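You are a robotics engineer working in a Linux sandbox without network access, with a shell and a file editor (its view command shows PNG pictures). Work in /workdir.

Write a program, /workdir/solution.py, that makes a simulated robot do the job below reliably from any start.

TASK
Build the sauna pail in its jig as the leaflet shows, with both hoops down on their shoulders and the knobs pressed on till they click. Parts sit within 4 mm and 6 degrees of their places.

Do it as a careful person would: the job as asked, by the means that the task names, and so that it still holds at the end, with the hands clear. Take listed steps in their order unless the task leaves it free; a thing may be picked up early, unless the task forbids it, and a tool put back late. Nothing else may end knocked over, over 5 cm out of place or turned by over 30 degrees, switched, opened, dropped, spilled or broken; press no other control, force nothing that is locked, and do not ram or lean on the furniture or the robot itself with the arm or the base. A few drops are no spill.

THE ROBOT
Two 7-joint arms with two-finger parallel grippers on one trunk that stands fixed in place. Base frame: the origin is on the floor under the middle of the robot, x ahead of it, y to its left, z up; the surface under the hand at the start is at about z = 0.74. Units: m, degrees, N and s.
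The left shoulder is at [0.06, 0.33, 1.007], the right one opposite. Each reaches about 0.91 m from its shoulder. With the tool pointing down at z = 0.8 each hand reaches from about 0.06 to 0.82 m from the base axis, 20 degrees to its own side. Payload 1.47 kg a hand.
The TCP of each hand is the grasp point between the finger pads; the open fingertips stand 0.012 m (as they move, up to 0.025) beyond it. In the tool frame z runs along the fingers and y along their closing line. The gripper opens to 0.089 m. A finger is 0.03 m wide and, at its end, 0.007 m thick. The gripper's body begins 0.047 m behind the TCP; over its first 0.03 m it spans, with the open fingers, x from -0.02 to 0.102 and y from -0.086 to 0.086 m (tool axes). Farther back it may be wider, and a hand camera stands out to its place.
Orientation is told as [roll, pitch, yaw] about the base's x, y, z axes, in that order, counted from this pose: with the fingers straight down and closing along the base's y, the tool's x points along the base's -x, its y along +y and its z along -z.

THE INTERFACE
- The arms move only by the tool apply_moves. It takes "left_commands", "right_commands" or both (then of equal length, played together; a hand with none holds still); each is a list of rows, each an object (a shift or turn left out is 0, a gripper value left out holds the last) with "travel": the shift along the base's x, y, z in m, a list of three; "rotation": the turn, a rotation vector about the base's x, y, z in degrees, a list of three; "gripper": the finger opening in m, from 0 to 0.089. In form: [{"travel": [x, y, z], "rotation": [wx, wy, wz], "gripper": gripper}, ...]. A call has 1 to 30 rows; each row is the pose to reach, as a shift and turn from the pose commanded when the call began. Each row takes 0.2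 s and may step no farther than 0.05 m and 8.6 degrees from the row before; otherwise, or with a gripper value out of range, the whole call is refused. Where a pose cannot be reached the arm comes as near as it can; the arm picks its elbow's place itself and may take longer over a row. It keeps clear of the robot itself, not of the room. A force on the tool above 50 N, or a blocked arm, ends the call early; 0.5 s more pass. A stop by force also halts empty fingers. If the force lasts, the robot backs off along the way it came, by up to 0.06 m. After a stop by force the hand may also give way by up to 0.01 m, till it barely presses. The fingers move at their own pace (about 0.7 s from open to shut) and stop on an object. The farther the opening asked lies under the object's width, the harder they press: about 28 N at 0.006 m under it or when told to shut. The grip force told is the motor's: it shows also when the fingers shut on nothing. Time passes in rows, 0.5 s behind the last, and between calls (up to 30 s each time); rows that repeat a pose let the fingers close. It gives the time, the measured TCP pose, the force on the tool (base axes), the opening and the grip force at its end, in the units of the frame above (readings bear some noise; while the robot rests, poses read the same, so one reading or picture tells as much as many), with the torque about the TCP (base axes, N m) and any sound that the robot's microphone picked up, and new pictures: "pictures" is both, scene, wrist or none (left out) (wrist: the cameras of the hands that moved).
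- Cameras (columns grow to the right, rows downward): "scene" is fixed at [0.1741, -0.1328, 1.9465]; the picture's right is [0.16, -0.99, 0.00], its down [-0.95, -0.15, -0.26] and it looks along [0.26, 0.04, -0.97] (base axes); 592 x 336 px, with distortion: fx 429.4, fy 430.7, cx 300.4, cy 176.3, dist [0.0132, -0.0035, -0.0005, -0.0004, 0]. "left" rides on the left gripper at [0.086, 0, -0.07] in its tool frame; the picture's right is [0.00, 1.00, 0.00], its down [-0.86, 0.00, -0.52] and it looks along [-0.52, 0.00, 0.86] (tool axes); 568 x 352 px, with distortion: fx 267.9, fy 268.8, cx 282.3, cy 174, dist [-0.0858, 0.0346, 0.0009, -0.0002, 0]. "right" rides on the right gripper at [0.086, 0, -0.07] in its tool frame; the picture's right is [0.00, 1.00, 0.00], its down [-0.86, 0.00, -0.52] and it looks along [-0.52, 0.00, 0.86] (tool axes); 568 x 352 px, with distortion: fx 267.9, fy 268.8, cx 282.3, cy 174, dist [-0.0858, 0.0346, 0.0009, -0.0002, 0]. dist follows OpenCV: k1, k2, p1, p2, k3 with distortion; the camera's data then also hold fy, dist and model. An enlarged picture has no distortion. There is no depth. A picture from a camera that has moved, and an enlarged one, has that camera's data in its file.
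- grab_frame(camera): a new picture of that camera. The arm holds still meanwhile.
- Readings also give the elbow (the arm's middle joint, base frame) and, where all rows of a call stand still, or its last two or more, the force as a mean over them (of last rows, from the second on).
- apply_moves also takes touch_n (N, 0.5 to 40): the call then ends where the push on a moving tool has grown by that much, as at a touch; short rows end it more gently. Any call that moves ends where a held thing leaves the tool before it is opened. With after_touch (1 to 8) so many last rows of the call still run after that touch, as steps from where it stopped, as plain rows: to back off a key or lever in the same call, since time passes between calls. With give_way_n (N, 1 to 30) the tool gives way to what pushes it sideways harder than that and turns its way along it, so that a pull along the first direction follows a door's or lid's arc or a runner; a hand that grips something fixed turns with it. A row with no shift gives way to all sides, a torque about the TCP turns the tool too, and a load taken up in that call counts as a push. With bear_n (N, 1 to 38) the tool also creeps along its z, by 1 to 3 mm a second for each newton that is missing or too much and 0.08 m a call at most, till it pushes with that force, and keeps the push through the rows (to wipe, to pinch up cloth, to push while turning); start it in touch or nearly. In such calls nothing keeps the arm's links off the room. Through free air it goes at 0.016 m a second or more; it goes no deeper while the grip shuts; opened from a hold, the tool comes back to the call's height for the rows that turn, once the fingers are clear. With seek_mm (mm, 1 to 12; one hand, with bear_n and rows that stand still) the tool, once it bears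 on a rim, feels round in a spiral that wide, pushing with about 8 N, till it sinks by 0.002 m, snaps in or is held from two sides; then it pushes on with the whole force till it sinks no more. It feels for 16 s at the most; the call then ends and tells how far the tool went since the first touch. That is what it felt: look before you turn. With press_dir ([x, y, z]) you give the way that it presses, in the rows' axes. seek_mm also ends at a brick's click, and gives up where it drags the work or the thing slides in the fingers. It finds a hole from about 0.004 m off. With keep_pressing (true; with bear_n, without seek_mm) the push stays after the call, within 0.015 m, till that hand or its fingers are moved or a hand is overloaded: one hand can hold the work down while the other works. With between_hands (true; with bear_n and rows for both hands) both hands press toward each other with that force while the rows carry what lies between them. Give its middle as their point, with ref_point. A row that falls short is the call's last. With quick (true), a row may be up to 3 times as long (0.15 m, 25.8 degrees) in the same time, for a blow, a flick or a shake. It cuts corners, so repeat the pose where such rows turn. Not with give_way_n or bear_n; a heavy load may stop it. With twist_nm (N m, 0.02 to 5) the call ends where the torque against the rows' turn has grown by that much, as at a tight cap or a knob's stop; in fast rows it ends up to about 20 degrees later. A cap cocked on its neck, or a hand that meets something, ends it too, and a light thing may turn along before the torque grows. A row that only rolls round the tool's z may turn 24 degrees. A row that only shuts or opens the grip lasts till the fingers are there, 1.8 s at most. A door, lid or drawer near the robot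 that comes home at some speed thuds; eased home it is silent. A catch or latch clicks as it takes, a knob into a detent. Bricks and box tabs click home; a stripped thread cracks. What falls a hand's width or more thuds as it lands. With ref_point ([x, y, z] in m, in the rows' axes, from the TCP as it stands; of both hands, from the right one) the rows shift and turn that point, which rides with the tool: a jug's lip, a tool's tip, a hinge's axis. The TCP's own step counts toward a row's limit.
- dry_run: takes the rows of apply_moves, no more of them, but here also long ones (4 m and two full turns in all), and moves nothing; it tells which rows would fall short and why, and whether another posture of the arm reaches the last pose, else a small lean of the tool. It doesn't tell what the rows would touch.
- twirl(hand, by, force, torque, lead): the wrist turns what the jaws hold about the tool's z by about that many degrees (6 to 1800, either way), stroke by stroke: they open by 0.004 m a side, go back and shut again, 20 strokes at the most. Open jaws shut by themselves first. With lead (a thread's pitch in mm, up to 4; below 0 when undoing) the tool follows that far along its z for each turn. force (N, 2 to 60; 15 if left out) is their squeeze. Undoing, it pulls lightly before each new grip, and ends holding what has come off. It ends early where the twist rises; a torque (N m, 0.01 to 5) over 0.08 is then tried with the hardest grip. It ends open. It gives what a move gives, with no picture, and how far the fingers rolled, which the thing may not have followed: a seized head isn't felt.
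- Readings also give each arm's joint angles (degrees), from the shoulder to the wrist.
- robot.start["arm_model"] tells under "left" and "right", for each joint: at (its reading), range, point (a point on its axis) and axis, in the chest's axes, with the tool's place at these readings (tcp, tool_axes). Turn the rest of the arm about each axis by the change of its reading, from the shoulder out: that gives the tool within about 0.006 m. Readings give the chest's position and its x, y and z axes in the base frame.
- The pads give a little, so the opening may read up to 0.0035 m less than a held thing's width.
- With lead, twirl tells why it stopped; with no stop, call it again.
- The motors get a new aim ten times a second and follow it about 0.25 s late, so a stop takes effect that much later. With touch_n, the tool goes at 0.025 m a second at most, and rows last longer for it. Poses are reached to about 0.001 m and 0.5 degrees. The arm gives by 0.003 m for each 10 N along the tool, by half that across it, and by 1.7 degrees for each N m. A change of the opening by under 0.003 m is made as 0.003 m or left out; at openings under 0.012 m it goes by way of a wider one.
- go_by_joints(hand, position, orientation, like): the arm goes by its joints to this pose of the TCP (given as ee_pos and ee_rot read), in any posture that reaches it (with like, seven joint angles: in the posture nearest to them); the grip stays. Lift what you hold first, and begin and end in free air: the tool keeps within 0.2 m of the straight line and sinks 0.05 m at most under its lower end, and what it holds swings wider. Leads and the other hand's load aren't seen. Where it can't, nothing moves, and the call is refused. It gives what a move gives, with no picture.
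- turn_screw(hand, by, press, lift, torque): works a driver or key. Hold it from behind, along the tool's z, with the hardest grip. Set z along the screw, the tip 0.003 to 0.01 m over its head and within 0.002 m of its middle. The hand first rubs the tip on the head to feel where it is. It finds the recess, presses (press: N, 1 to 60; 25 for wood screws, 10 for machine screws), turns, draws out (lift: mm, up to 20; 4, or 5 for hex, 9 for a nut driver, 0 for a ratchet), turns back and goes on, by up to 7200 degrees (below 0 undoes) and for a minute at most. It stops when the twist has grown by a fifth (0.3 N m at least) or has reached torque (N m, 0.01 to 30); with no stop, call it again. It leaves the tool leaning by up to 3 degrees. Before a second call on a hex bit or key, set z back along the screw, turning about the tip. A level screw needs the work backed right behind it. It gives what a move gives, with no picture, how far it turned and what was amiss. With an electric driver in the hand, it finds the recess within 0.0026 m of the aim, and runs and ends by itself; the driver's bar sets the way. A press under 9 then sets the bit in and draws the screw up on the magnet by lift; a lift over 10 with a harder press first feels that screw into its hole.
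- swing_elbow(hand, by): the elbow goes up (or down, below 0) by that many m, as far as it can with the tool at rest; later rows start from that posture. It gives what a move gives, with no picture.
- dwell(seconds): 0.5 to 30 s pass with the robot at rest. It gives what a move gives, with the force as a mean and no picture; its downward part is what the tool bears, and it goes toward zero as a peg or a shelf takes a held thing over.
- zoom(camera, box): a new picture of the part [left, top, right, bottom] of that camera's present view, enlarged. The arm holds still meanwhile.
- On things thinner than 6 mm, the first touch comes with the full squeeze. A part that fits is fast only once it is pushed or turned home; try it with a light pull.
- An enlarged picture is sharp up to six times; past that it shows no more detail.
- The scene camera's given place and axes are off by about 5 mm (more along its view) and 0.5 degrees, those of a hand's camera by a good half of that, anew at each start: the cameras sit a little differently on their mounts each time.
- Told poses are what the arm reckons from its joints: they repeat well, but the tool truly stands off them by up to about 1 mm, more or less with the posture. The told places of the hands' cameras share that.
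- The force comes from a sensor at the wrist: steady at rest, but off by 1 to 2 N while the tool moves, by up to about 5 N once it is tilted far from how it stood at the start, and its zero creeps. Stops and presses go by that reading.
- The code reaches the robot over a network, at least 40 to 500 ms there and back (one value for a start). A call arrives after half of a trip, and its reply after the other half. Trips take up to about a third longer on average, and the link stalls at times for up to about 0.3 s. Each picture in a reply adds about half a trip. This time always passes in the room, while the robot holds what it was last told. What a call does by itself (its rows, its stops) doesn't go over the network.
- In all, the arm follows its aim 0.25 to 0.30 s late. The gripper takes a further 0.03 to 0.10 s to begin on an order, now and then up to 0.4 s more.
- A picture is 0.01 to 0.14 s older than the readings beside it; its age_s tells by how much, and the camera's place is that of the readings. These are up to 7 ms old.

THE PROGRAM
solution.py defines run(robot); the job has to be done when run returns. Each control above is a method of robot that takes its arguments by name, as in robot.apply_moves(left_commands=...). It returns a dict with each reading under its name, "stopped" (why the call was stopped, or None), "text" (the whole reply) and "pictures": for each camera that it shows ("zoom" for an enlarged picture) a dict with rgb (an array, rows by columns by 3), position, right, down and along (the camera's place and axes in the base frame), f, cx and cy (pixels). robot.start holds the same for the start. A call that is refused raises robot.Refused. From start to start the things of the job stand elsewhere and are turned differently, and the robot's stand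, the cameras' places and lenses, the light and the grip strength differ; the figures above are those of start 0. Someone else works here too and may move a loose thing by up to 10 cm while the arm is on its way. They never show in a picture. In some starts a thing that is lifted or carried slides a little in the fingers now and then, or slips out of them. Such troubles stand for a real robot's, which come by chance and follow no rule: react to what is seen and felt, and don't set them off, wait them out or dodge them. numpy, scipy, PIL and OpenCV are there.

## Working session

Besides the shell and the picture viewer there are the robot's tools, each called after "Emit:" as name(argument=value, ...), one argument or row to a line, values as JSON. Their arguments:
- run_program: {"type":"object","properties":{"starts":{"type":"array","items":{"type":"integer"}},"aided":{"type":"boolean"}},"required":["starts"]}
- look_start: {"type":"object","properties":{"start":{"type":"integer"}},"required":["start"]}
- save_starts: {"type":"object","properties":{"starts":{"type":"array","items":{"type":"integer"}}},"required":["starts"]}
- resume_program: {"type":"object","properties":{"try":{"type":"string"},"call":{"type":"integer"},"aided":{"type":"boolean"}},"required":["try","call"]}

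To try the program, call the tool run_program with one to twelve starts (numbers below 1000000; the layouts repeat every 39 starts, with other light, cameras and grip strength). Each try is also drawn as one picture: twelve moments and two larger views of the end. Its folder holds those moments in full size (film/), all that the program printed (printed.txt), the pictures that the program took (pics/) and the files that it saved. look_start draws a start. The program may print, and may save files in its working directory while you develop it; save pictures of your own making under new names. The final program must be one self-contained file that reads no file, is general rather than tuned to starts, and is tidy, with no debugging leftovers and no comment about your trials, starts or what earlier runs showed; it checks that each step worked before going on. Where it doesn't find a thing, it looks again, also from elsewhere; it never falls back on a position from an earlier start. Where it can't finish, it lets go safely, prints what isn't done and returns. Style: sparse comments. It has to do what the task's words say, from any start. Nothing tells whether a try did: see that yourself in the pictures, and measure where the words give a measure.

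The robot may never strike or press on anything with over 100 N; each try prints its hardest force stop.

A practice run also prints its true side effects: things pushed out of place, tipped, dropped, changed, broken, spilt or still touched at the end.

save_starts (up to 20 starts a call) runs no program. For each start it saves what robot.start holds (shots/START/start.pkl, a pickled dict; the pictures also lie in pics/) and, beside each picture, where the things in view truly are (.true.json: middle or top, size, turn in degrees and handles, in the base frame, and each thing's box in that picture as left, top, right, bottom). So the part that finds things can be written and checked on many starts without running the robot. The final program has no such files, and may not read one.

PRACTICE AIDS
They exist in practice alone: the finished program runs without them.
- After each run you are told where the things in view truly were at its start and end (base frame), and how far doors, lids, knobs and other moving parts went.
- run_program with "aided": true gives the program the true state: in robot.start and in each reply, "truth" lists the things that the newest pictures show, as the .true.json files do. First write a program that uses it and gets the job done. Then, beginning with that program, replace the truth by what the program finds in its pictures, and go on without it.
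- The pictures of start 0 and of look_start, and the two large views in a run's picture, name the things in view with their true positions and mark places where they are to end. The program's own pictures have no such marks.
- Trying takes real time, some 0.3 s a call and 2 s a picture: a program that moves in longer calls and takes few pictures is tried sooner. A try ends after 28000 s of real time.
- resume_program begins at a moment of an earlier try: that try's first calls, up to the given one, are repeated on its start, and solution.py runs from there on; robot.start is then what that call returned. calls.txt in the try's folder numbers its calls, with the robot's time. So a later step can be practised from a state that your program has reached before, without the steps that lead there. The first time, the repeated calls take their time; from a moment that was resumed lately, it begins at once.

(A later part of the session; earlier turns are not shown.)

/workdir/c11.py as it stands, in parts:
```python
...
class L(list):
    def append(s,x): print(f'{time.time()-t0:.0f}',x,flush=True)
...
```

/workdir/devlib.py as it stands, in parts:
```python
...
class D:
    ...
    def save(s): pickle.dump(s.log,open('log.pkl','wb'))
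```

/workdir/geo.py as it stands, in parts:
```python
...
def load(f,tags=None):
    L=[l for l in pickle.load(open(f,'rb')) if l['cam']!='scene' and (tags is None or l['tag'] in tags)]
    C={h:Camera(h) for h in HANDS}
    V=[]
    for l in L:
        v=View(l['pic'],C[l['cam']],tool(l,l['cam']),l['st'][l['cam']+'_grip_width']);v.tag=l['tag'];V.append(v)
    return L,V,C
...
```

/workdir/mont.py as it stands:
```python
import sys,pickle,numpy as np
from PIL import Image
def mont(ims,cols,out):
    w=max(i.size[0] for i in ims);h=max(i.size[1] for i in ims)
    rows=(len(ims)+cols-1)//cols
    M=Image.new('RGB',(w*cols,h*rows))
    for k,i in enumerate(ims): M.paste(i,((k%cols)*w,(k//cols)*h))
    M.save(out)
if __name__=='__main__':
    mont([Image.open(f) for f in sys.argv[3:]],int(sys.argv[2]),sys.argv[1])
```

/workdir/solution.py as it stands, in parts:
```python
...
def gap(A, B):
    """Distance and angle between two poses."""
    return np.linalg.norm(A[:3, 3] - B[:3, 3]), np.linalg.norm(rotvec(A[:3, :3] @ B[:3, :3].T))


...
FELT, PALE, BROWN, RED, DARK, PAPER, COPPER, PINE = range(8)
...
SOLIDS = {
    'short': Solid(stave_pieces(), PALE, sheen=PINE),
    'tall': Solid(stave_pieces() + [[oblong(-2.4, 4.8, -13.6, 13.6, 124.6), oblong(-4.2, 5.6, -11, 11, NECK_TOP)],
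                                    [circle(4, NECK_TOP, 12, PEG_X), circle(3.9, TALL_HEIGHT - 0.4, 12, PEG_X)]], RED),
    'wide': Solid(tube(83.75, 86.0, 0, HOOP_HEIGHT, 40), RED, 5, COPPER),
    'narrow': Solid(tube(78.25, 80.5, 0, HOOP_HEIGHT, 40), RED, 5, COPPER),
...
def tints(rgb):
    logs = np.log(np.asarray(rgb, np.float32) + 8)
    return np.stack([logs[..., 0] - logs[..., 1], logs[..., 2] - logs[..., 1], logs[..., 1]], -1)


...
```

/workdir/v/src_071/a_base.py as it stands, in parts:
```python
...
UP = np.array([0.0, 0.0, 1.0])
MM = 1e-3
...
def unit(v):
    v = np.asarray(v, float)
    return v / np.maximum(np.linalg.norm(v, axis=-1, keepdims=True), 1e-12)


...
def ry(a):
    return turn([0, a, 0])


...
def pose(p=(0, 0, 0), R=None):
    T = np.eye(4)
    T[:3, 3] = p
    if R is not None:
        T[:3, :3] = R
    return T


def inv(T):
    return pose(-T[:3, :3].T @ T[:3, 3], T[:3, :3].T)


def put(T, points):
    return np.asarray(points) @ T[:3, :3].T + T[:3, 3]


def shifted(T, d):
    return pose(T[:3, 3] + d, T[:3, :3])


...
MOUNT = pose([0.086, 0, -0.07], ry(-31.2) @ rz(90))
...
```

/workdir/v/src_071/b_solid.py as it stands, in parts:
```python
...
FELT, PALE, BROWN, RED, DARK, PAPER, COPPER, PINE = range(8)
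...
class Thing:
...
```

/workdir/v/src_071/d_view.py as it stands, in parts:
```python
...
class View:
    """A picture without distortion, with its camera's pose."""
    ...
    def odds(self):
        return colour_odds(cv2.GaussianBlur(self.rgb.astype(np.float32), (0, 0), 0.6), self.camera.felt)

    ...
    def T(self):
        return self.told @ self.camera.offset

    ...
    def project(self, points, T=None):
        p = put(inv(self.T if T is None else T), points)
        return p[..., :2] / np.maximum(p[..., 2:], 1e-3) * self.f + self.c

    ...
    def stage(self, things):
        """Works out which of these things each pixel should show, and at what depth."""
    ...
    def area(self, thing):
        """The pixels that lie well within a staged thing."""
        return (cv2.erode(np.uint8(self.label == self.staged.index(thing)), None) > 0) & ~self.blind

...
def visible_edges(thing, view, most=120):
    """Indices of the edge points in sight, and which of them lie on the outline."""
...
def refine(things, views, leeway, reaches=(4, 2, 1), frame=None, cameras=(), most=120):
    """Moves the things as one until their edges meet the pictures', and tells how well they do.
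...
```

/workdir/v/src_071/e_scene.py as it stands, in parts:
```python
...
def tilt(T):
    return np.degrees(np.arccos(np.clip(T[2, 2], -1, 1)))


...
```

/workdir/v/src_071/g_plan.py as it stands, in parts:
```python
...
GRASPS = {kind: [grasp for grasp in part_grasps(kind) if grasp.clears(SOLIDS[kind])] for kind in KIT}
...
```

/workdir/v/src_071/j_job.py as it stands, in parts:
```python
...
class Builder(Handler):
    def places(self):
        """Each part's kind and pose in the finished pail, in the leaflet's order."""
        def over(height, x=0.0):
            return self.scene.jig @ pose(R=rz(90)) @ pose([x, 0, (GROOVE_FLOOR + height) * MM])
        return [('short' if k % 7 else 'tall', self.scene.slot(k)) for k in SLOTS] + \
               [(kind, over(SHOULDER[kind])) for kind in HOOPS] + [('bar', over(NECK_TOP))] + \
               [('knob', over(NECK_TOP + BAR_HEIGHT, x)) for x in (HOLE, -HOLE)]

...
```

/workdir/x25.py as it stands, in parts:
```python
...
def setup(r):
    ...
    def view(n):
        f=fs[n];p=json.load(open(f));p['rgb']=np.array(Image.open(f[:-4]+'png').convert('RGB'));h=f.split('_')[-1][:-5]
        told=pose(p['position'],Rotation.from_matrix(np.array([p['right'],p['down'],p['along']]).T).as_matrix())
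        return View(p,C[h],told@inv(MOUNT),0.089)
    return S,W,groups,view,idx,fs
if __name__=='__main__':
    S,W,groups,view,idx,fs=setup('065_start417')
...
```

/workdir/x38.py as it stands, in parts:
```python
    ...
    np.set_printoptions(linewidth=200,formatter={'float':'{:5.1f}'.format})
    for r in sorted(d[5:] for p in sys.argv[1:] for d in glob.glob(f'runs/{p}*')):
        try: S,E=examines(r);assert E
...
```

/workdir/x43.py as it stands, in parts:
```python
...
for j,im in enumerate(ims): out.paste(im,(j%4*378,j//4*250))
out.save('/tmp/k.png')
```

```bash
cd /workdir && cat x9.py; echo ------; cat x6.py; sed -n '567,619p' solution.py; grep -n "def measure_built\|def knob\|'knob':" solution.py; ls runs | wc -l; du -sh runs
```

```text
RESUME=('043_start342',147)
def MAIN(b):
    S,rig=b.scene,b.rig
    kind,place=b.places()[1]
    visit=b.fetch(kind,[place]);hand=visit.hand
    b.enter(visit,visit.loaded)
    outside=b.backdrop(visit,place@pose(HOVER*UP));rig.go(hand,b.tool_for(shifted(outside,0.09*UP)))
    for rep in range(2):
        rig.go(hand,b.tool_for(outside),step=0.015)
        goal=b.sight(b.inspect(hand,put(place,circle(45,20)*MM)),S.fixtures[:2],place)
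        g=goal
        rig.arrive(hand,b.tool_for(shifted(g,HOVER*UP)),step=0.015)
        rig.arrive(hand,b.tool_for(shifted(g,0.027*UP)),step=0.01)
        a=b.lower(hand,shifted(g,-0.004*UP))-0.004
        print('FIRST above',round(a/MM,1),rig.force(hand))
        if a>0.002:
            rig.press(hand,b.tool_for(shifted(g,-0.002*UP)),38)
            a=b.lower(hand,shifted(goal,-0.004*UP))-0.004
            r=rig.robot.grab_frame(camera=hand)
            print('PRESSED above',round(a/MM,1),rig.force(hand),[(t['centre'],t['tilt'],t['yaw']) for t in r['truth'] if 'tall' in t['name'] and t['centre'][1]<0])
        for z in (0.004,0.008,0.012,0.016,0.03):
            rig.move(hand,b.tool_for(shifted(goal,z*UP)),step=0.002);print('UP',z,rig.force(hand))
        rig.go(hand,b.tool_for(shifted(goal,HOVER*UP)),step=0.015)
------

def MAIN(b):
    S,rig=b.scene,b.rig
    b.take_stock(0)
    def put_as(t,R,h=0):
        P=Planner(rig.arm,S);ws=[]
        for j,(sp,_) in enumerate(P.clearings(t,True)[:24:2]):
            for yaw in range(0,360,45):
                T=pose(sp[:3,3],rz(yaw)@R);T=shifted(T,(S.table-lowest(T,t.solid)+h)*UP)
                w=P.transfer(t,t.T,T,GRASPS['knob'])
                if w: ws.append((w[0],j,yaw,w))
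        if not ws:
            print('no way',h);return put_as(t,R,0.006) if not h else t
        _,a,p=min(ws)[3];print('lay',round(tilt(p.spot)),h)
        if not b.pick(t,a): return t
        t=b.set_down(p);t.quality=0.4;S.loose.append(t);b.leave(p);return t
    k=[t for t in S.loose if t.kind=='knob']
    put_as(k[0],ry(-90))
    t=put_as(k[1],ry(-90))
    for _ in range(3):
        if tilt(t.T)<170: t=put_as(t,rx(180))
    b.take_stock(1)
    for kn in [t for t in S.loose if t.kind=='knob']:
        goal=pose([*kn.middle[:2],S.table])
        print('KNOB',kn.middle.round(3),round(tilt(kn.T)))
        for _ in range(8):
            v=b.move_on([kn],[goal])
            if v:
                b.inspect(v.hand);kn=b.set_down(v);S.loose.append(kn);rig.rest();w=rig.picture(v.hand,kn.skin());b.note('final',w.stage(S.things));b.leave(v);print('DONE');break
            if v is False: print('CANNOT');break
            if kn not in S.loose: kn=S.loose[-1]
def sample(image, uv):
    uv = uv.astype(np.float32)
    return cv2.remap(image, uv[..., 0], uv[..., 1], cv2.INTER_LINEAR, borderMode=cv2.BORDER_REPLICATE)


def thinned(index, most):
    return index[np.linspace(0, len(index) - 1, min(len(index), most)).astype(int)]


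def visible_edges(thing, view, most=120):
    """Indices of the edge points in sight, and which of them lie on the outline."""
    solid = thing.solid
    eye = put(inv(thing.T), view.T[:3, 3])
    sight = unit(eye - solid.edge)
    a, b = (solid.n1 * sight).sum(1), (solid.n2 * sight).sum(1)
    outline = a * b <= 0
    index = np.flatnonzero(outline | (solid.sharp & (a > 0.15) & (b > 0.15)))
    index = thinned(index[view.shows(thing, put(thing.T, solid.edge[index]))], 2 * most)
    lifted = solid.edge[index] + 0.4 * MM * unit(solid.n1[index] + solid.n2[index])
    index = thinned(index[~solid.hides(eye, lifted)], most)
    return index, outline[index]


def match_edges(thing, view, index, outline, reach):
    """For each edge point the likeliest edge in the picture within reach (m): its pixel, normal and merit."""
    solid, R = thing.solid, thing.T[:3, :3]
    points = put(thing.T, solid.edge[index])
    uv = view.project(points)
    along = unit(view.project(points + MM * solid.tangent[index] @ R.T) - uv)
    normal = along[:, ::-1] * [1, -1]
    out = view.project(points + MM * (solid.n1[index] + solid.n2[index]) @ R.T) - uv
    normal *= np.where((normal * out).sum(1) < 0, -1, 1)[:, None]
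    span = float(np.clip(reach * view.f[0] / np.median(view.local(points)[:, 2]), 1.6, 30))
    steps = np.arange(-np.ceil(span) - 3, np.ceil(span) + 3.1, 0.5)
    line = uv[:, None] + steps[:, None] * normal[:, None]
    tone = sum(sample(view.tone, line + s * along[:, None]) for s in (-1.2, 0, 1.2)) / 3
    slope = np.linalg.norm(tone[:, 2:] - tone[:, :-2], axis=2)
    before, here, after = slope[:, :-2], slope[:, 1:-1], slope[:, 2:]
    steps, line = steps[2:-2], line[:, 2:-2]
    merit = here ** 2 / (here ** 2 + 0.45 ** 2) * ((here >= before) & (here > after)) * view.inside(line)
    within, beyond = (sample(view.odds[solid.sheen], line + s * normal[:, None]) / 255 for s in (-1.8, 2.5))
    merit *= (0.15 + 0.85 * within) * np.where(outline[:, None], 1 - 0.45 * beyond, 0.3 + 0.4 * beyond)
    best = (merit * np.exp(-0.5 * (steps / (0.7 * span)) ** 2) * (np.abs(steps) <= span + 0.5)).argmax(1)
    pick = np.arange(len(index)), best
    bend = np.minimum(before[pick] - 2 * here[pick] + after[pick], -1e-6)
    offset = steps[best] + np.clip(0.25 * (before[pick] - after[pick]) / bend, -0.25, 0.25)
    return uv + offset[:, None] * normal, normal, merit[pick] * (best > 0)


def nudge(x):
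    return pose(x[:3], turn(np.degrees(x[3:])))


318:    'knob': Solid([[circle(11, 0), circle(11, 15)], [circle(11, 15), circle(5, KNOB_HEIGHT)]], DARK, 2.5),
328:         'bar': 'handle bar', 'knob': 'knob'}
666:KIT = {'short': 12, 'tall': 2, 'wide': 1, 'narrow': 1, 'bar': 1, 'knob': 2}
982:        if thing.kind == 'knob':
1021:    def measure_built(self, views, close=True):
1408:    if kind == 'knob':
1442:    if kind == 'knob':
2478:                 'bar': self.fit_bar, 'knob': self.fit_knob}
230
10G	runs
```

```bash
cd /workdir && cat geo.py | head -8; cat > x44.py <<'EOF'
# held-knob pictures of earlier runs
from x25 import *
def knobs(r):
    S,W,groups,view,idx,fs=setup(r)
    C={v.camera.name:v.camera for v in W}
    b=Builder.__new__(Builder);b.scene=S
    S.built=[Thing(k,T) for k,T in b.places()[:17]]
    out=[];h='left'
    for n,f in enumerate(fs):
        if 'zoom' not in f: h=f.split('_')[-1][:-5];continue
        if n<60: continue
        p=json.load(open(f))
        told=pose(p['position'],Rotation.from_matrix(np.array([p['right'],p['down'],p['along']]).T).as_matrix())
        tool=told@inv(MOUNT)
        d=min(np.linalg.norm(tool[:3,3]-T[:3,3]-[0,0,0.058]) for k,T in b.places()[17:])
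        if d<0.02:
            p['rgb']=np.array(Image.open(f[:-4]+'png').convert('RGB'))
            out.append((idx[n]+1,p,h,tool))
    return S,C,out
if __name__=='__main__':
    os.makedirs('/tmp/kn',exist_ok=True)
    for r in sorted(d[5:] for p in sys.argv[1:] for d in glob.glob(f'runs/{p}*')):
        try:
            with contextlib.redirect_stdout(io.StringIO()): S,C,out=knobs(r)
        except Exception as e: print(r,'skip',repr(e)[:60]);continue
        if out: pickle.dump((S.jig,S.table,[(t.kind,t.T) for t in S.things if t.kind!='leaflet'],C,out),open(f'/tmp/kn/{r}.pkl','wb'))
        print(r,len(out),end='; ',flush=True)
EOF
export OMP_NUM_THREADS=1 OPENBLAS_NUM_THREADS=1; (timeout 560 python x44.py 071 067 066 065 064 > /tmp/a.txt 2>&1 &  timeout 560 python x44.py 063 062 059 058 057 > /tmp/b.txt 2>&1; wait); cat /tmp/a.txt /tmp/b.txt
```

```text
import glob,pickle,json,time,sys,os
for f in sorted(glob.glob('/workdir/src/*.py')): exec(compile(open(f).read(),f,'exec'))
from PIL import Image
from mont import mont
def draw(view,things,k=2,box=None):
    im=cv2.resize(view.rgb,None,fx=k,fy=k,interpolation=cv2.INTER_CUBIC)
    if view.label is None: view.stage(things)
    for t in things:
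064_start411 2; 064_start412 2; 064_start413 2; 064_start414 2; 064_start415 2; 064_start416 2; 064_start417 2; 065_start411 2; 065_start417 2; 065_start418 2; 065_start419 2; 065_start420 2; 065_start421 2; 065_start422 2; 066_start423 1; 066_start424 2; 066_start425 2; 066_start426 2; 066_start427 4; 066_start428 2; 067_start429 2; 067_start430 2; 067_start431 3; 067_start432 2; 067_start433 2; 067_start434 2; 071_start435 2; 071_start436 2; 071_start437 2; 071_start438 2; 071_start439 6; 071_start440 2; 057_start384 2; 057_start385 2; 057_start386 2; 057_start387 2; 057_start388 2; 057_start389 0; 058_start365 2; 058_start369 2; 058_start380 2; 058_start385 2; 058_start387 2; 058_start389 2; 059_start390 2; 059_start391 2; 059_start392 2; 059_start393 10; 059_start394 2; 059_start395 3; 059_start396 2; 062_start397 2; 062_start398 2; 062_start399 2; 062_start400 2; 062_start401 2; 062_start402 2; 062_start403 2; 063_start404 2; 063_start405 2; 063_start406 2; 063_start407 2; 063_start408 2; 063_start409 2; 063_start410 2; 
```

```bash
cd /workdir && cat > x45.py <<'EOF'
from geo import *
np.set_printoptions(suppress=True,legacy='1.25')
G=GRASPS['knob'][0]
def cases():
    for f in sorted(glob.glob('/tmp/kn/*.pkl')):
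        jig,table,things,C,out=pickle.load(open(f,'rb'))
        th=[Thing(k,T) for k,T in things]
        for c,p,h,tool in out: yield os.path.basename(f)[:-4],c,th,View(p,C[h],tool,0.021)
def insp(th,view):
    pads=view.tool@pose(0.016*UP);down=pads[:3,:3]@unit(-pads[2,:3]*[1,0,1])
    g=min((g for g in GRASPS['knob'][:5]),key=lambda g:tilt(view.tool@inv(g.T)));held=inv(g.T)
    def fitted(swing,slide):
        part=Thing('knob',shifted(pads@pose(R=ry(swing))@inv(pads)@view.tool@held,slide*down))
        view.stage(th+[part])
        part.quality=refine([part],[view],(2,0.5,2,1,3,1),(3,2,1,0.6),pads,most=200)
        return part.quality-0.003*abs(swing)-0.03*bool(slide),part
    gs=[fitted(sw,sl) for sl in(0,0.005,0.01) for sw in(0,8,-8)]
    if max(w for w,_ in gs)<0.36: gs+=[fitted(sw,sl) for sl in(0,0.007) for sw in(15,-15,22,-22)]
    part=max(gs,key=lambda g:g[0])[1]
    return part,inv(view.tool@held)@part.T
if __name__=='__main__':
    R=[]
    for r,c,th,v in cases():
        part,D=insp(th,v);v.stage(th+[part]);a=v.area(part)
        im=Image.fromarray(v.rgb.copy());from PIL import ImageDraw;d=ImageDraw.Draw(im)
        i,o=visible_edges(part,v,200);uv=v.project(put(part.T,part.solid.edge[i]))
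        for u in uv: d.point(tuple(u),fill=(0,255,0))
        m=v.project(part.middle);s=v.f[0]*0.2
        R.append((part.quality,r,c,(D[:3,3]/MM).round(1),round(tilt(D),1),round(v.odds[DARK][a].mean()/255,2),im.crop((m[0]-s,m[1]-s,m[0]+s,m[1]+s)).resize((250,250),Image.BICUBIC).rotate(180)))
    R.sort(key=lambda x:x[0])
    out=Image.new('RGB',(1500,1000))
    for j,x in enumerate(R[:24]):
        print(round(x[0],3),*x[1:6]);ImageDraw.Draw(x[6]).text((3,3),f'{x[1][-3:]} {x[2]} q{x[0]:.2f}',fill=(255,255,0));out.paste(x[6],(j%6*250,j//6*250))
    out.save('/tmp/k.png');print(len(R),np.percentile([x[0] for x in R],[25,50,75]))
EOF
OMP_NUM_THREADS=1 python x45.py
```

```text
0.046 067_start431 698 [-0.9  0.  -0.7] 0.2 0.06
0.048 059_start395 837 [-1.1  0.  -0.9] 0.2 0.0
0.116 066_start427 774 [-0.6 -0.1 -0.6] 0.6 0.37
0.131 064_start417 1539 [ 0.1 -0.5  0.5] 0.2 0.51
0.158 071_start439 1148 [ 1.2 -0.2  1.3] 0.8 0.2
0.159 071_start437 812 [ 0.6 -0.1  1.2] 0.1 0.67
0.169 064_start413 867 [-1.8  0.1 -0.3] 8.4 0.35
0.169 071_start439 1302 [ 1.4 -0.3  1.2] 0.3 0.35
0.175 071_start439 950 [-0.2  0.5  0.5] 0.1 0.32
0.176 071_start439 1225 [ 0.6 -0.1  0.7] 0.4 0.24
0.179 071_start439 993 [ 1.2 -0.2  1.3] 0.6 0.2
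0.19 071_start439 1071 [ 0.9 -0.1  1. ] 0.4 0.25
0.216 063_start409 873 [ 0.  -0.6  0.6] 1.4 0.84
0.226 065_start417 1120 [ 0.4 -0.6  1.4] 0.4 0.32
0.227 062_start398 761 [ 8.2 -0.7  2.8] 24.0 0.65
0.252 057_start388 737 [-1.6 -1.2 -4.4] 2.7 0.65
0.268 057_start386 723 [ 0.7 -0.4  1.5] 0.3 0.81
0.269 064_start414 899 [ 0.2 -0.5  1.7] 1.5 0.78
0.277 059_start395 959 [ 0.6 -0.3  1.6] 0.5 0.79
0.281 058_start369 1198 [-0.4  0.4  1.1] 1.5 0.59
0.282 071_start436 1086 [-0.1 -0.6  1.2] 0.5 0.67
0.282 064_start415 1113 [ 0.5 -0.5  0.9] 0.1 0.6
0.287 066_start428 817 [ 1.  -0.5  1.2] 0.3 0.69
0.29 067_start434 795 [-0.2 -0.5  0.8] 0.2 0.79
143 [0.33009023 0.41968145 0.52072067]
```

View /tmp/k.png

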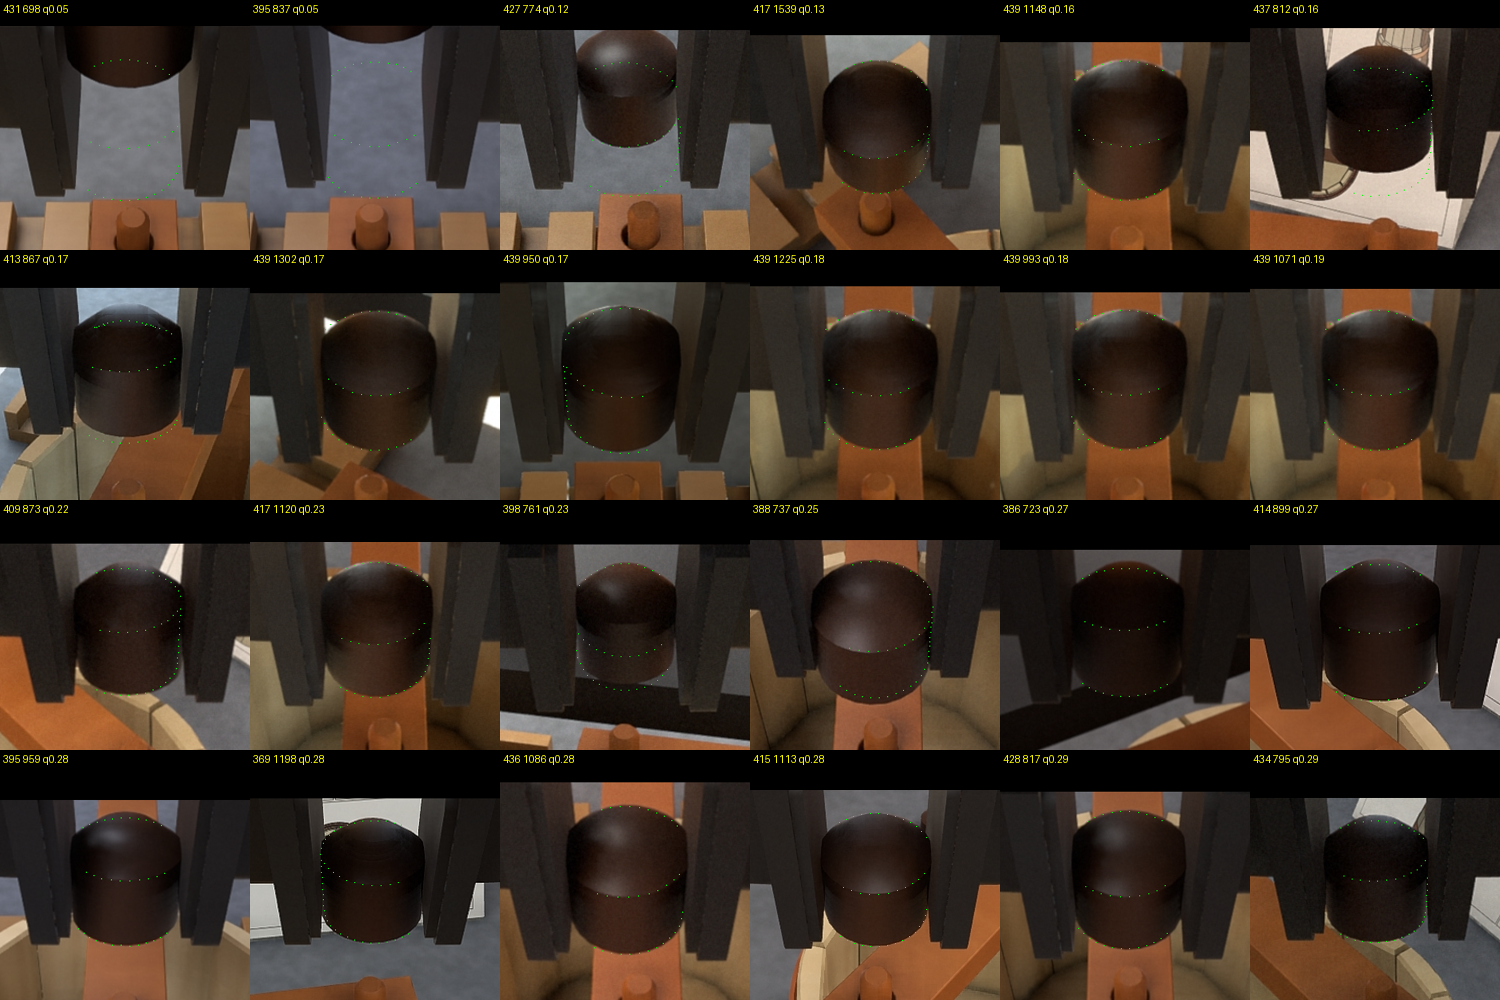

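```bash
cd /workdir && grep -n "sheen" solution.py; grep -n "^def colour_odds" -B28 -A40 solution.py; grep -n "^class Camera" -A32 solution.py
```

```text
182:    def __init__(self, pieces, colour, spacing=4.0, sheen=None):
183:        self.colour, self.sheen = colour, sheen or colour
312:    'short': Solid(stave_pieces(), PALE, sheen=PINE),
607:    within, beyond = (sample(view.odds[solid.sheen], line + s * normal[:, None]) / 255 for s in (-1.8, 2.5))
367-    (RED, 0.23, (0.501, -0.480, -0.72), (0.041, 0.075, 0.22), (-0.74, -0.29, 0.19)),
368-    (RED, 0.08, (0.400, -0.315, -0.58), (0.053, 0.067, 0.27), (-0.78, -0.34, 0.21)),
369-    (RED, 0.19, (0.444, -0.483, -0.07), (0.059, 0.095, 0.23), (-0.80, -0.62, 0.31)),
370-    (DARK, 0.06, (0.279, -0.144, -1.41), (0.063, 0.055, 0.24), (-0.70, -0.34, 0.13)),
371-    (DARK, 0.19, (0.258, -0.150, -0.54), (0.062, 0.044, 0.32), (-0.85, -0.61, 0.47)),
372-    (PAPER, 0.05, (0.145, -0.151, -0.15), (0.043, 0.038, 0.19), (-0.66, -0.17, -0.07)),
373-    (PAPER, 0.20, (0.070, -0.100, 0.30), (0.022, 0.020, 0.19), (-0.52, -0.48, 0.38)),
374-)
375-TINT_LOW, TINT_STEP, TINT_BINS = np.float32([-0.3, -1.1, -2.6]), np.float32([0.015, 0.015, 0.1]), (90, 90, 40)
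376-
377-
378-@functools.cache
379-def tint_table():
380-    cells = TINT_LOW + np.indices(TINT_BINS).reshape(3, -1).T * TINT_STEP
381-    odds = np.zeros((6, len(cells)))
382-    for colour, share, mean, sigma, (a, b, c) in TINTS:
383-        C = np.array([[1, a, b], [a, 1, c], [b, c, 1]])
384-        z = (cells - mean) / sigma
385-        far = (z @ np.linalg.inv(C) * z).sum(1)
386-        odds[colour] += share / np.prod(sigma) / np.sqrt(np.linalg.det(C)) * (1 + far / 6) ** -4.5
387-    return (255 * odds / odds.sum(0)).astype(np.uint8)
388-
389-
390-def tints(rgb):
391-    logs = np.log(np.asarray(rgb, np.float32) + 8)
392-    return np.stack([logs[..., 0] - logs[..., 1], logs[..., 2] - logs[..., 1], logs[..., 1]], -1)
393-
394-
395:def colour_odds(rgb, felt):
396-    """How likely (0 to 255) each pixel is of each class of colour; copper glints, and pine in shade looks brown."""
397-    cell = np.rint((tints(rgb) - felt - TINT_LOW) / TINT_STEP).astype(np.int32)
398-    odds = tint_table().take(np.ravel_multi_index(np.moveaxis(cell, -1, 0), TINT_BINS, mode='clip'), 1)
399-    glare = (rgb[..., 0] > 248) & (rgb[..., 1] > 235)
400-    odds[PALE, glare], odds[PAPER, glare] = 220, np.minimum(odds[PAPER, glare], 150)
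401-    glint = np.uint8(np.clip((rgb[..., 0] - 190) * 8, 0, 255))
402-    return np.r_[odds, [np.maximum(odds[RED], glint), cv2.add(odds[PALE], odds[BROWN] // 3)]]
403-
404-
405-# ---------------------------------------------------------------- pictures
406-
407-class Camera:
408-    """What is learnt about a camera: how it truly sits against its told place, and where that is on the tool."""
409-
410-    def __init__(self, name):
411-        self.name, self.offset, self.mounts, self.swatches = name, np.eye(4), [], []
412-        self.f = self.c = self.dist = self.size = None
413-
414-    @property
415-    def mount(self):
416-        mean = np.mean(self.mounts[:40], 0)
417-        return pose(mean[:3, 3], Rotation.from_matrix(mean[:3, :3]).as_matrix())
418-
419-    @property
420-    def felt(self):
421-        """The tint of the table's felt, the bluest thing on it."""
422-        swatches = np.concatenate(self.swatches)
423-        blue = swatches[:, 1] - swatches[:, 0]
424-        return np.median(swatches[blue > np.percentile(blue, 62)], 0)
425-
426-    def raw_pixels(self, tool, points):
427-        p = put(inv(tool @ self.mount @ self.offset), points)
428-        xy = np.clip(p[:, :2] / np.maximum(p[:, 2:], 0.02), -1.3, 1.3)
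429-        r2 = (xy * xy).sum(1, keepdims=True)
430-        return xy * (1 + self.dist[0] * r2 + self.dist[1] * r2 * r2) * self.f + self.c
431-
432-
433-class View:
434-    """A picture without distortion, with its camera's pose."""
435-
407:class Camera:
408-    """What is learnt about a camera: how it truly sits against its told place, and where that is on the tool."""
409-
410-    def __init__(self, name):
411-        self.name, self.offset, self.mounts, self.swatches = name, np.eye(4), [], []
412-        self.f = self.c = self.dist = self.size = None
413-
414-    @property
415-    def mount(self):
416-        mean = np.mean(self.mounts[:40], 0)
417-        return pose(mean[:3, 3], Rotation.from_matrix(mean[:3, :3]).as_matrix())
418-
419-    @property
420-    def felt(self):
421-        """The tint of the table's felt, the bluest thing on it."""
422-        swatches = np.concatenate(self.swatches)
423-        blue = swatches[:, 1] - swatches[:, 0]
424-        return np.median(swatches[blue > np.percentile(blue, 62)], 0)
425-
426-    def raw_pixels(self, tool, points):
427-        p = put(inv(tool @ self.mount @ self.offset), points)
428-        xy = np.clip(p[:, :2] / np.maximum(p[:, 2:], 0.02), -1.3, 1.3)
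429-        r2 = (xy * xy).sum(1, keepdims=True)
430-        return xy * (1 + self.dist[0] * r2 + self.dist[1] * r2 * r2) * self.f + self.c
431-
432-
433-class View:
434-    """A picture without distortion, with its camera's pose."""
435-
436-    def __init__(self, picture, camera, tool, opening):
437-        self.camera = camera
438-        self.f = np.array([picture['f'], picture.get('fy', picture['f'])])
439-        self.c = np.array([picture['cx'], picture['cy']])
```

```bash
cd /workdir && sed -n '178,184p;308,366p' solution.py; sed -n '972,1020p' solution.py; cat > x46.py <<'EOF'
from x45 import *
for r,c,th,v in cases():
    if r[-3:] in('439','417','435','440'):
        part,D=insp(th,v);v.stage(th+[part]);a=v.area(part);bar=next(t for t in th if t.kind=='bar');b=v.area(bar)
        t=tints(v.rgb)-v.camera.felt
        print(r,c,round(part.quality,2),(v.odds[:6,a].mean(1)/255).round(2),np.percentile(t[a],[10,50,90],axis=0).T.round(2).tolist(),'bar',np.percentile(t[b],[10,50,90],axis=0).T.round(2).tolist())
EOF
OMP_NUM_THREADS=1 python x46.py
```

```text
class Solid:
    """Convex pieces, each spanned by a lower and an upper ring of corners (mm, counter-clockwise)."""

    def __init__(self, pieces, colour, spacing=4.0, sheen=None):
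        self.colour, self.sheen = colour, sheen or colour
        self.pieces = [np.array(p, float) * MM for p in pieces]
    return [box(x[0], x[-1], -RACK_SIDE, RACK_SIDE, 0, RACK_FLOOR)] + blocks


SOLIDS = {
    'short': Solid(stave_pieces(), PALE, sheen=PINE),
    'tall': Solid(stave_pieces() + [[oblong(-2.4, 4.8, -13.6, 13.6, 124.6), oblong(-4.2, 5.6, -11, 11, NECK_TOP)],
                                    [circle(4, NECK_TOP, 12, PEG_X), circle(3.9, TALL_HEIGHT - 0.4, 12, PEG_X)]], RED),
    'wide': Solid(tube(83.75, 86.0, 0, HOOP_HEIGHT, 40), RED, 5, COPPER),
    'narrow': Solid(tube(78.25, 80.5, 0, HOOP_HEIGHT, 40), RED, 5, COPPER),
    'bar': Solid([box(-83, 83, -11, 11, 0, BAR_HEIGHT)], RED),
    'knob': Solid([[circle(11, 0), circle(11, 15)], [circle(11, 15), circle(5, KNOB_HEIGHT)]], DARK, 2.5),
    'base': Solid([[circle(70, 20, 14), circle(70, 31.6, 14)]], PALE),
    'rim': Solid(tube(86.6, RIM_RADIUS, 0, 27.7, 28), BROWN, 5),
    'floor': Solid([[circle(87, 0, 28), circle(87, GROOVE_FLOOR, 28)], box(-120, 120, -11, 11, 0, 5)], BROWN, 8),
    'rack': Solid(rack_pieces(), BROWN, 5),
    'leaflet': Solid([[oblong(0, 4, -214, 214, 0), oblong(150, 154, -214, 214, 265)]], PAPER, 9),
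}
SOLIDS['neck'] = Solid([piece / MM for piece in SOLIDS['tall'].pieces[5:]], RED, 2)
JIG = ('base', 'rim', 'floor')
NAMES = {'short': 'short stave', 'tall': 'tall stave', 'wide': 'wide hoop', 'narrow': 'narrow hoop',
         'bar': 'handle bar', 'knob': 'knob'}


def fingertip(opening):
    """How far the fingertips stand beyond the TCP; they swing on links of 55 mm."""
    return np.sqrt(0.055 ** 2 - (opening / 2 - 0.009) ** 2) - 0.030


@functools.cache
def gripper_solid(width):
    half, tip = width / 2, fingertip(width * MM) / MM
    swing = np.arcsin((half - 9) / 55) + np.radians(30)
    y, z = 35 + 59 * np.sin(swing), -100 + 59 * np.cos(swing)
    knuckle = [(half, tip - 48), (10, -100), (45, -100), (y + 3, z - 3), (y, z + 3), (half + 18, tip - 46)]
    finger = [box(-15.5, 15.5, half, half + 7, tip - 48, tip), box(-10, 10, half, half + 13, tip - 50, tip - 10),
              [[(x, y, z) for y, z in knuckle] for x in (-17, 17)]]
    body = [[oblong(-38, 38, -50, 50, -150), oblong(-23, 26, -53, 53, -46)], box(-58, -30, -15, 15, -122, -85),
            box(68, 110, -14, 14, -104, -66), [oblong(25, 45, -6, 6, -135), oblong(75, 95, -6, 6, -90)],
            [circle(48, -290, 8), circle(48, -150, 8)]]
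    return Solid(finger + [np.array(piece) * [-1, -1, 1] for piece in finger] + body, DARK, 25)


def gripper(opening):
    return gripper_solid(2 * round(opening / (2 * MM)))


# ---------------------------------------------------------------- colours

# Log red/green, blue/green and green, less the felt's: class, share, mean, spread, correlations.
TINTS = (
    (FELT, 0.04, (0.020, -0.009, -0.37), (0.022, 0.017, 0.23), (-0.18, -0.55, 0.25)),
    (FELT, 1.46, (0.000, -0.002, 0.03), (0.017, 0.015, 0.27), (-0.08, -0.46, 0.04)),
    (PALE, 0.02, (0.153, -0.227, -0.65), (0.035, 0.066, 0.41), (-0.48, -0.15, -0.55)),
    (PALE, 0.52, (0.185, -0.335, -0.04), (0.033, 0.039, 0.23), (-0.66, -0.42, 0.13)),
    (PALE, 0.46, (0.123, -0.272, 0.44), (0.034, 0.035, 0.16), (-0.67, -0.46, 0.35)),
    (BROWN, 0.39, (0.326, -0.465, -0.75), (0.044, 0.092, 0.26), (-0.84, -0.48, 0.43)),
    (BROWN, 0.13, (0.224, -0.256, -0.54), (0.059, 0.086, 0.35), (-0.92, -0.49, 0.40)),
    (BROWN, 0.48, (0.281, -0.387, -0.09), (0.037, 0.068, 0.21), (-0.83, -0.51, 0.35)),
    (RED, 0.20, (0.579, -0.722, -0.71), (0.035, 0.075, 0.24), (-0.71, -0.33, 0.25)),
        return gain / area

    def see_through(self, thing, views):
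        """The share of a part's pixels that show the felt instead; pale wood in shade passes for brown."""
        felt = [view.felt[view.area(thing)] for view in self.stage(views)]
        return np.concatenate(felt + [[False]]).mean()

    def recheck(self, thing, views):
        """Fits a loose part afresh to some close views."""
        self.stage(views)
        if thing.kind == 'knob':
            self.settle_knob(thing, views)
        else:
            thing.quality = self.settle(thing, views, (3, 2, 1))
        if thing.kind in STAVES and lowest(thing.T, thing.solid) < self.table - MM:
            self.unsink(thing, views)
        thing.cover = self.cover(thing, views)

    def unsink(self, stave, views):
        """Views from one side tell little of depth, so a stave that seems sunk into the table is laid on it."""
        up = max((stave.T[:3, :3] @ R[2] for R in LYING), key=lambda up: up[2])
        T = pose(stave.middle, turn(np.degrees(np.cross(up, UP)))) @ shifted(stave.T, -stave.middle)
        rise = self.table - lowest(T, stave.solid)
        if up[2] > 0.985 and -0.001 < rise < 0.01:
            stave.T = shifted(T, rise * UP)
            stave.quality = refine([stave], views, (4, 4, 0.2, 0.2, 0.2, 5), (3, 2, 1))

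    def settle_knob(self, knob, views):
        """A knob may stand, lie on its side or rest on its dome; its outline and its dark bore tell which."""
        def fitted(R):
            T = pose(knob.middle - R @ knob.solid.middle, R)
            guess = Thing('knob', shifted(T, (lowest(knob.T, knob.solid) - lowest(T, knob.solid)) * UP))
            for view in views:
                view.stage([other for other in self.things if other is not knob] + [guess])
            quality = refine([guess], views, (5, 5, 1, 0, 0, 12 * (abs(R[2, 2]) < 0.95)), (3, 2, 1, 0.6))
            return quality * 1.2 ** sum(bore_vote(guess, view) for view in views), quality, guess.T

        turns = [rz(yaw) @ ry(-lean) for lean in KNOB_LEANS for yaw in range(0, 360, 30 if lean % 180 else 360)]
        now, other = fitted(knob.T[:3, :3]), max(map(fitted, turns), key=lambda fit: fit[0])
        _, knob.quality, knob.T = other if other[0] > 1.06 * now[0] else now

    def follow(self, thing, views):
        """Fits a part that was slid along the table, and may have lagged or turned."""
        guesses = [Thing(thing.kind, pose(thing.middle + [x, y, 0], rz(yaw)) @ shifted(thing.T, -thing.middle))
                   for x, y, yaw in itertools.product((0, 0.008, -0.008), (0, 0.008, -0.008), (0, 9, -9, 18, -18))]
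        for view in views:
            view.stage([other for other in self.things if other is not thing])
        thing.T = max(guesses, key=lambda guess: refine([guess], views, (6, 6, 0.5, 1, 1, 8), (6, 4, 2, 1))).T

064_start417 1485 0.34 [0.05 0.01 0.12 0.44 0.36 0.01] [[0.19, 0.4, 0.51], [-0.44, -0.3, -0.07], [-1.82, -1.02, -0.69]] bar [[0.5, 0.52, 0.55], [-0.64, -0.59, -0.54], [-0.33, -0.1, -0.04]]
064_start417 1539 0.13 [0.   0.02 0.2  0.25 0.51 0.01] [[0.22, 0.34, 0.45], [-0.47, -0.25, -0.11], [-1.51, -0.87, -0.5]] bar [[0.51, 0.57, 0.6], [-0.78, -0.69, -0.58], [-0.3, -0.1, 0.0]]
065_start417 956 0.31 [0.04 0.01 0.17 0.41 0.36 0.01] [[0.2, 0.4, 0.5], [-0.44, -0.31, -0.07], [-1.83, -1.0, -0.66]] bar [[0.49, 0.52, 0.55], [-0.66, -0.61, -0.55], [-0.34, -0.1, -0.04]]
065_start417 1120 0.23 [0.04 0.02 0.12 0.5  0.32 0.01] [[0.19, 0.39, 0.51], [-0.39, -0.28, -0.08], [-1.69, -0.97, -0.46]] bar [[0.54, 0.58, 0.6], [-0.77, -0.68, -0.6], [-0.34, -0.15, -0.01]]
071_start435 714 0.52 [0.02 0.03 0.14 0.19 0.59 0.02] [[0.13, 0.3, 0.44], [-0.38, -0.19, -0.06], [-1.63, -1.18, -0.77]] bar [[0.39, 0.43, 0.48], [-0.47, -0.37, -0.3], [-0.41, -0.22, -0.07]]
071_start435 761 0.42 [0.01 0.02 0.09 0.13 0.71 0.03] [[0.13, 0.32, 0.42], [-0.3, -0.2, -0.07], [-1.56, -1.13, -0.69]] bar [[0.4, 0.45, 0.57], [-0.71, -0.4, -0.32], [-0.47, -0.27, -0.11]]
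071_start439 950 0.17 [0.05 0.03 0.17 0.42 0.32 0.01] [[0.13, 0.39, 0.48], [-0.47, -0.33, -0.08], [-1.71, -1.14, -0.89]] bar [[0.5, 0.52, 0.53], [-0.63, -0.58, -0.53], [-0.53, -0.33, -0.26]]
071_start439 993 0.18 [0.07 0.03 0.13 0.54 0.2  0.02] [[0.1, 0.37, 0.45], [-0.4, -0.29, -0.05], [-1.19, -0.71, -0.38]] bar [[0.52, 0.55, 0.59], [-0.77, -0.66, -0.57], [-0.2, 0.03, 0.16]]
071_start439 1071 0.19 [0.06 0.02 0.11 0.52 0.25 0.03] [[0.1, 0.35, 0.45], [-0.38, -0.27, -0.06], [-1.19, -0.61, -0.36]] bar [[0.52, 0.55, 0.59], [-0.76, -0.66, -0.57], [-0.15, 0.06, 0.17]]
071_start439 1148 0.16 [0.06 0.03 0.14 0.55 0.2  0.02] [[0.12, 0.37, 0.46], [-0.41, -0.3, -0.06], [-1.19, -0.66, -0.33]] bar [[0.51, 0.55, 0.59], [-0.76, -0.66, -0.57], [-0.09, 0.1, 0.22]]
071_start439 1225 0.18 [0.06 0.05 0.11 0.52 0.24 0.02] [[0.11, 0.36, 0.44], [-0.38, -0.27, -0.06], [-1.15, -0.68, -0.42]] bar [[0.52, 0.55, 0.59], [-0.77, -0.66, -0.57], [-0.24, -0.03, 0.13]]
071_start439 1302 0.17 [0.   0.03 0.38 0.22 0.35 0.02] [[0.2, 0.32, 0.39], [-0.43, -0.27, -0.13], [-1.28, -0.81, -0.54]] bar [[0.51, 0.55, 0.57], [-0.82, -0.72, -0.63], [-0.18, -0.01, 0.07]]
071_start440 749 0.51 [0.01 0.02 0.1  0.3  0.55 0.01] [[0.16, 0.36, 0.46], [-0.4, -0.26, -0.09], [-1.64, -1.18, -0.8]] bar [[0.48, 0.5, 0.53], [-0.6, -0.54, -0.47], [-0.44, -0.28, -0.23]]
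071_start440 793 0.38 [0.01 0.01 0.05 0.24 0.68 0.01] [[0.18, 0.36, 0.43], [-0.32, -0.24, -0.1], [-1.67, -1.14, -0.78]] bar [[0.43, 0.46, 0.57], [-0.69, -0.45, -0.38], [-0.53, -0.22, -0.13]]
```

```bash
cd /workdir && grep -n "^class Thing" -A32 solution.py; grep -n "FELT, PALE" solution.py; cat > x47.py <<'EOF'
import x45
from x45 import *
import geo
CS=list(cases())
res={}
for name,w in(('dark',0),('third',1/3),('half',.5),('full',1)):
    R=[]
    for r,c,th,v in CS:
        o=v.odds[:8];v.__dict__['odds']=np.r_[o,[np.clip(o[DARK]+w*(o[RED].astype(float)+o[BROWN]),0,255).astype(np.uint8)]]
        SOLIDS['knob'].sheen=8
        part,D=insp(th,v);R.append((part.quality,r[-3:],c,D))
    res[name]=R
    print(name,[(round(q,2),r,c) for q,r,c,_ in sorted(R,key=lambda x:x[0])[:18]],np.percentile([x[0] for x in R],[25,50,75]).round(2))
    d=np.array([[gap(a[3],b[3])[0]/MM,tilt(inv(a[3])@b[3])] for a,b in zip(R,res['dark'])])
    print('  change mm/deg',np.percentile(d,[50,90,97,100],axis=0).T.round(2),[(R[i][1],R[i][2],d[i].round(1).tolist()) for i in np.flatnonzero(d[:,0]>1)],flush=True)
EOF
OMP_NUM_THREADS=1 timeout 570 python x47.py
```

```text
258:class Thing:
259-    def __init__(self, kind, T, solid=None):
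260-        self.kind, self.T, self.solid = kind, T, solid or SOLIDS[kind]
261-        self.quality = self.cover = 0.0
262-        self.later_cost = None
263-        self.seated = kind not in ('wide', 'narrow', 'knob')
264-
265-    @property
266-    def middle(self):
267-        return put(self.T, self.solid.middle)
268-
269-    def skin(self):
270-        return put(self.T, self.solid.skin)
271-
272-
273-# ---------------------------------------------------------------- the kit, in mm
274-
275-APOTHEM = 68.7      # pail's axis to a stave's inner face, at its foot
276-PITCH = 360 / 14
277-LEAN = 1.6          # degrees by which the inner face leans inward
278-GROOVE_FLOOR = 10.0
279-RIM_RADIUS = 100.8
280-RACK_FLOOR, RACK_SIDE = 10.0, 28.0
281-NECK_TOP, TALL_HEIGHT = 175.0, 199.0
282-PEG_X = 0.7
283-SHOULDER = {'wide': 31.3, 'narrow': 95.2}
284-HOOP_RADIUS = {'wide': 84.85, 'narrow': 79.35}
285-HOOP_HEIGHT, BAR_HEIGHT, KNOB_HEIGHT = 17.0, 14.0, 18.0
286-RACK_SLOTS = 46.33 * np.arange(-3, 4)
287-LYING = ry(-88.4), ry(93.5), ry(90) @ rz(102.9), ry(90) @ rz(-102.9)       # a stave on its face, back or edges
288-KNOB_LEANS = 0, 90, 141, 180        # a knob on its foot, on its side, on its rim and dome, on its dome
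289-
290-
176:FELT, PALE, BROWN, RED, DARK, PAPER, COPPER, PINE = range(8)
dark [(0.05, '431', 698), (0.05, '395', 837), (0.12, '427', 774), (0.13, '417', 1539), (0.16, '439', 1148), (0.16, '437', 812), (0.17, '413', 867), (0.17, '439', 1302), (0.17, '439', 950), (0.18, '439', 1225), (0.18, '439', 993), (0.19, '439', 1071), (0.22, '409', 873), (0.23, '417', 1120), (0.23, '398', 761), (0.25, '388', 737), (0.27, '386', 723), (0.27, '414', 899)] [0.33 0.42 0.52]
  change mm/deg [[0. 0. 0. 0.]
 [0. 0. 0. 0.]] []
third [(0.04, '395', 837), (0.05, '431', 698), (0.12, '427', 774), (0.22, '413', 867), (0.23, '439', 1148), (0.23, '439', 1225), (0.23, '439', 1071), (0.23, '439', 993), (0.24, '409', 873), (0.24, '439', 1302), (0.24, '439', 950), (0.25, '417', 1539), (0.26, '388', 737), (0.27, '398', 761), (0.27, '386', 723), (0.27, '437', 812), (0.31, '417', 1120), (0.33, '403', 1075)] [0.39 0.47 0.58]
  change mm/deg [[ 0.08  0.26  0.96  4.89]
 [ 0.04  0.26  1.42 16.25]] [('393', 1295, [3.9, 16.2]), ('408', 1062, [1.8, 6.4]), ('413', 867, [2.6, 7.6]), ('432', 837, [1.0, 1.6]), ('437', 812, [4.9, 15.5])]
half [(0.04, '395', 837), (0.05, '431', 698), (0.13, '427', 774), (0.25, '439', 1225), (0.25, '439', 1071), (0.26, '439', 1148), (0.26, '439', 993), (0.28, '439', 1302), (0.28, '409', 873), (0.29, '386', 723), (0.29, '398', 761), (0.29, '439', 950), (0.3, '417', 1539), (0.3, '388', 737), (0.3, '437', 812), (0.33, '413', 867), (0.34, '417', 1120), (0.35, '403', 1075)] [0.41 0.5  0.6 ]
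  change mm/deg [[ 0.11  0.37  1.31  4.96]
 [ 0.06  0.3   2.83 16.12]] [('388', 737, [1.3, 3.1]), ('393', 1054, [3.6, 7.9]), ('393', 1295, [3.9, 16.1]), ('413', 867, [2.6, 8.1]), ('432', 837, [1.3, 2.0]), ('437', 812, [5.0, 15.5])]
full [(0.04, '431', 698), (0.04, '395', 837), (0.14, '427', 774), (0.29, '439', 1225), (0.29, '439', 1071), (0.3, '439', 993), (0.32, '439', 1148), (0.34, '388', 737), (0.35, '386', 723), (0.36, '398', 761), (0.36, '403', 1075), (0.36, '409', 873), (0.37, '437', 812), (0.37, '439', 1302), (0.39, '421', 721), (0.39, '408', 1062), (0.39, '396', 781), (0.4, '417', 1120)] [0.48 0.55 0.68]
  change mm/deg [[ 0.17  0.6   2.55  7.75]
 [ 0.09  0.53  8.71 16.01]] [('386', 723, [1.9, 8.9]), ('388', 737, [1.9, 3.8]), ('393', 1078, [2.7, 10.3]), ('393', 1164, [1.0, 1.4]), ('393', 1188, [1.1, 1.1]), ('393', 1295, [3.8, 16.0]), ('403', 1075, [7.8, 10.3]), ('408', 1062, [2.3, 6.9]), ('413', 867, [2.6, 8.3]), ('432', 837, [1.8, 2.1]), ('437', 812, [5.0, 15.4])]
```

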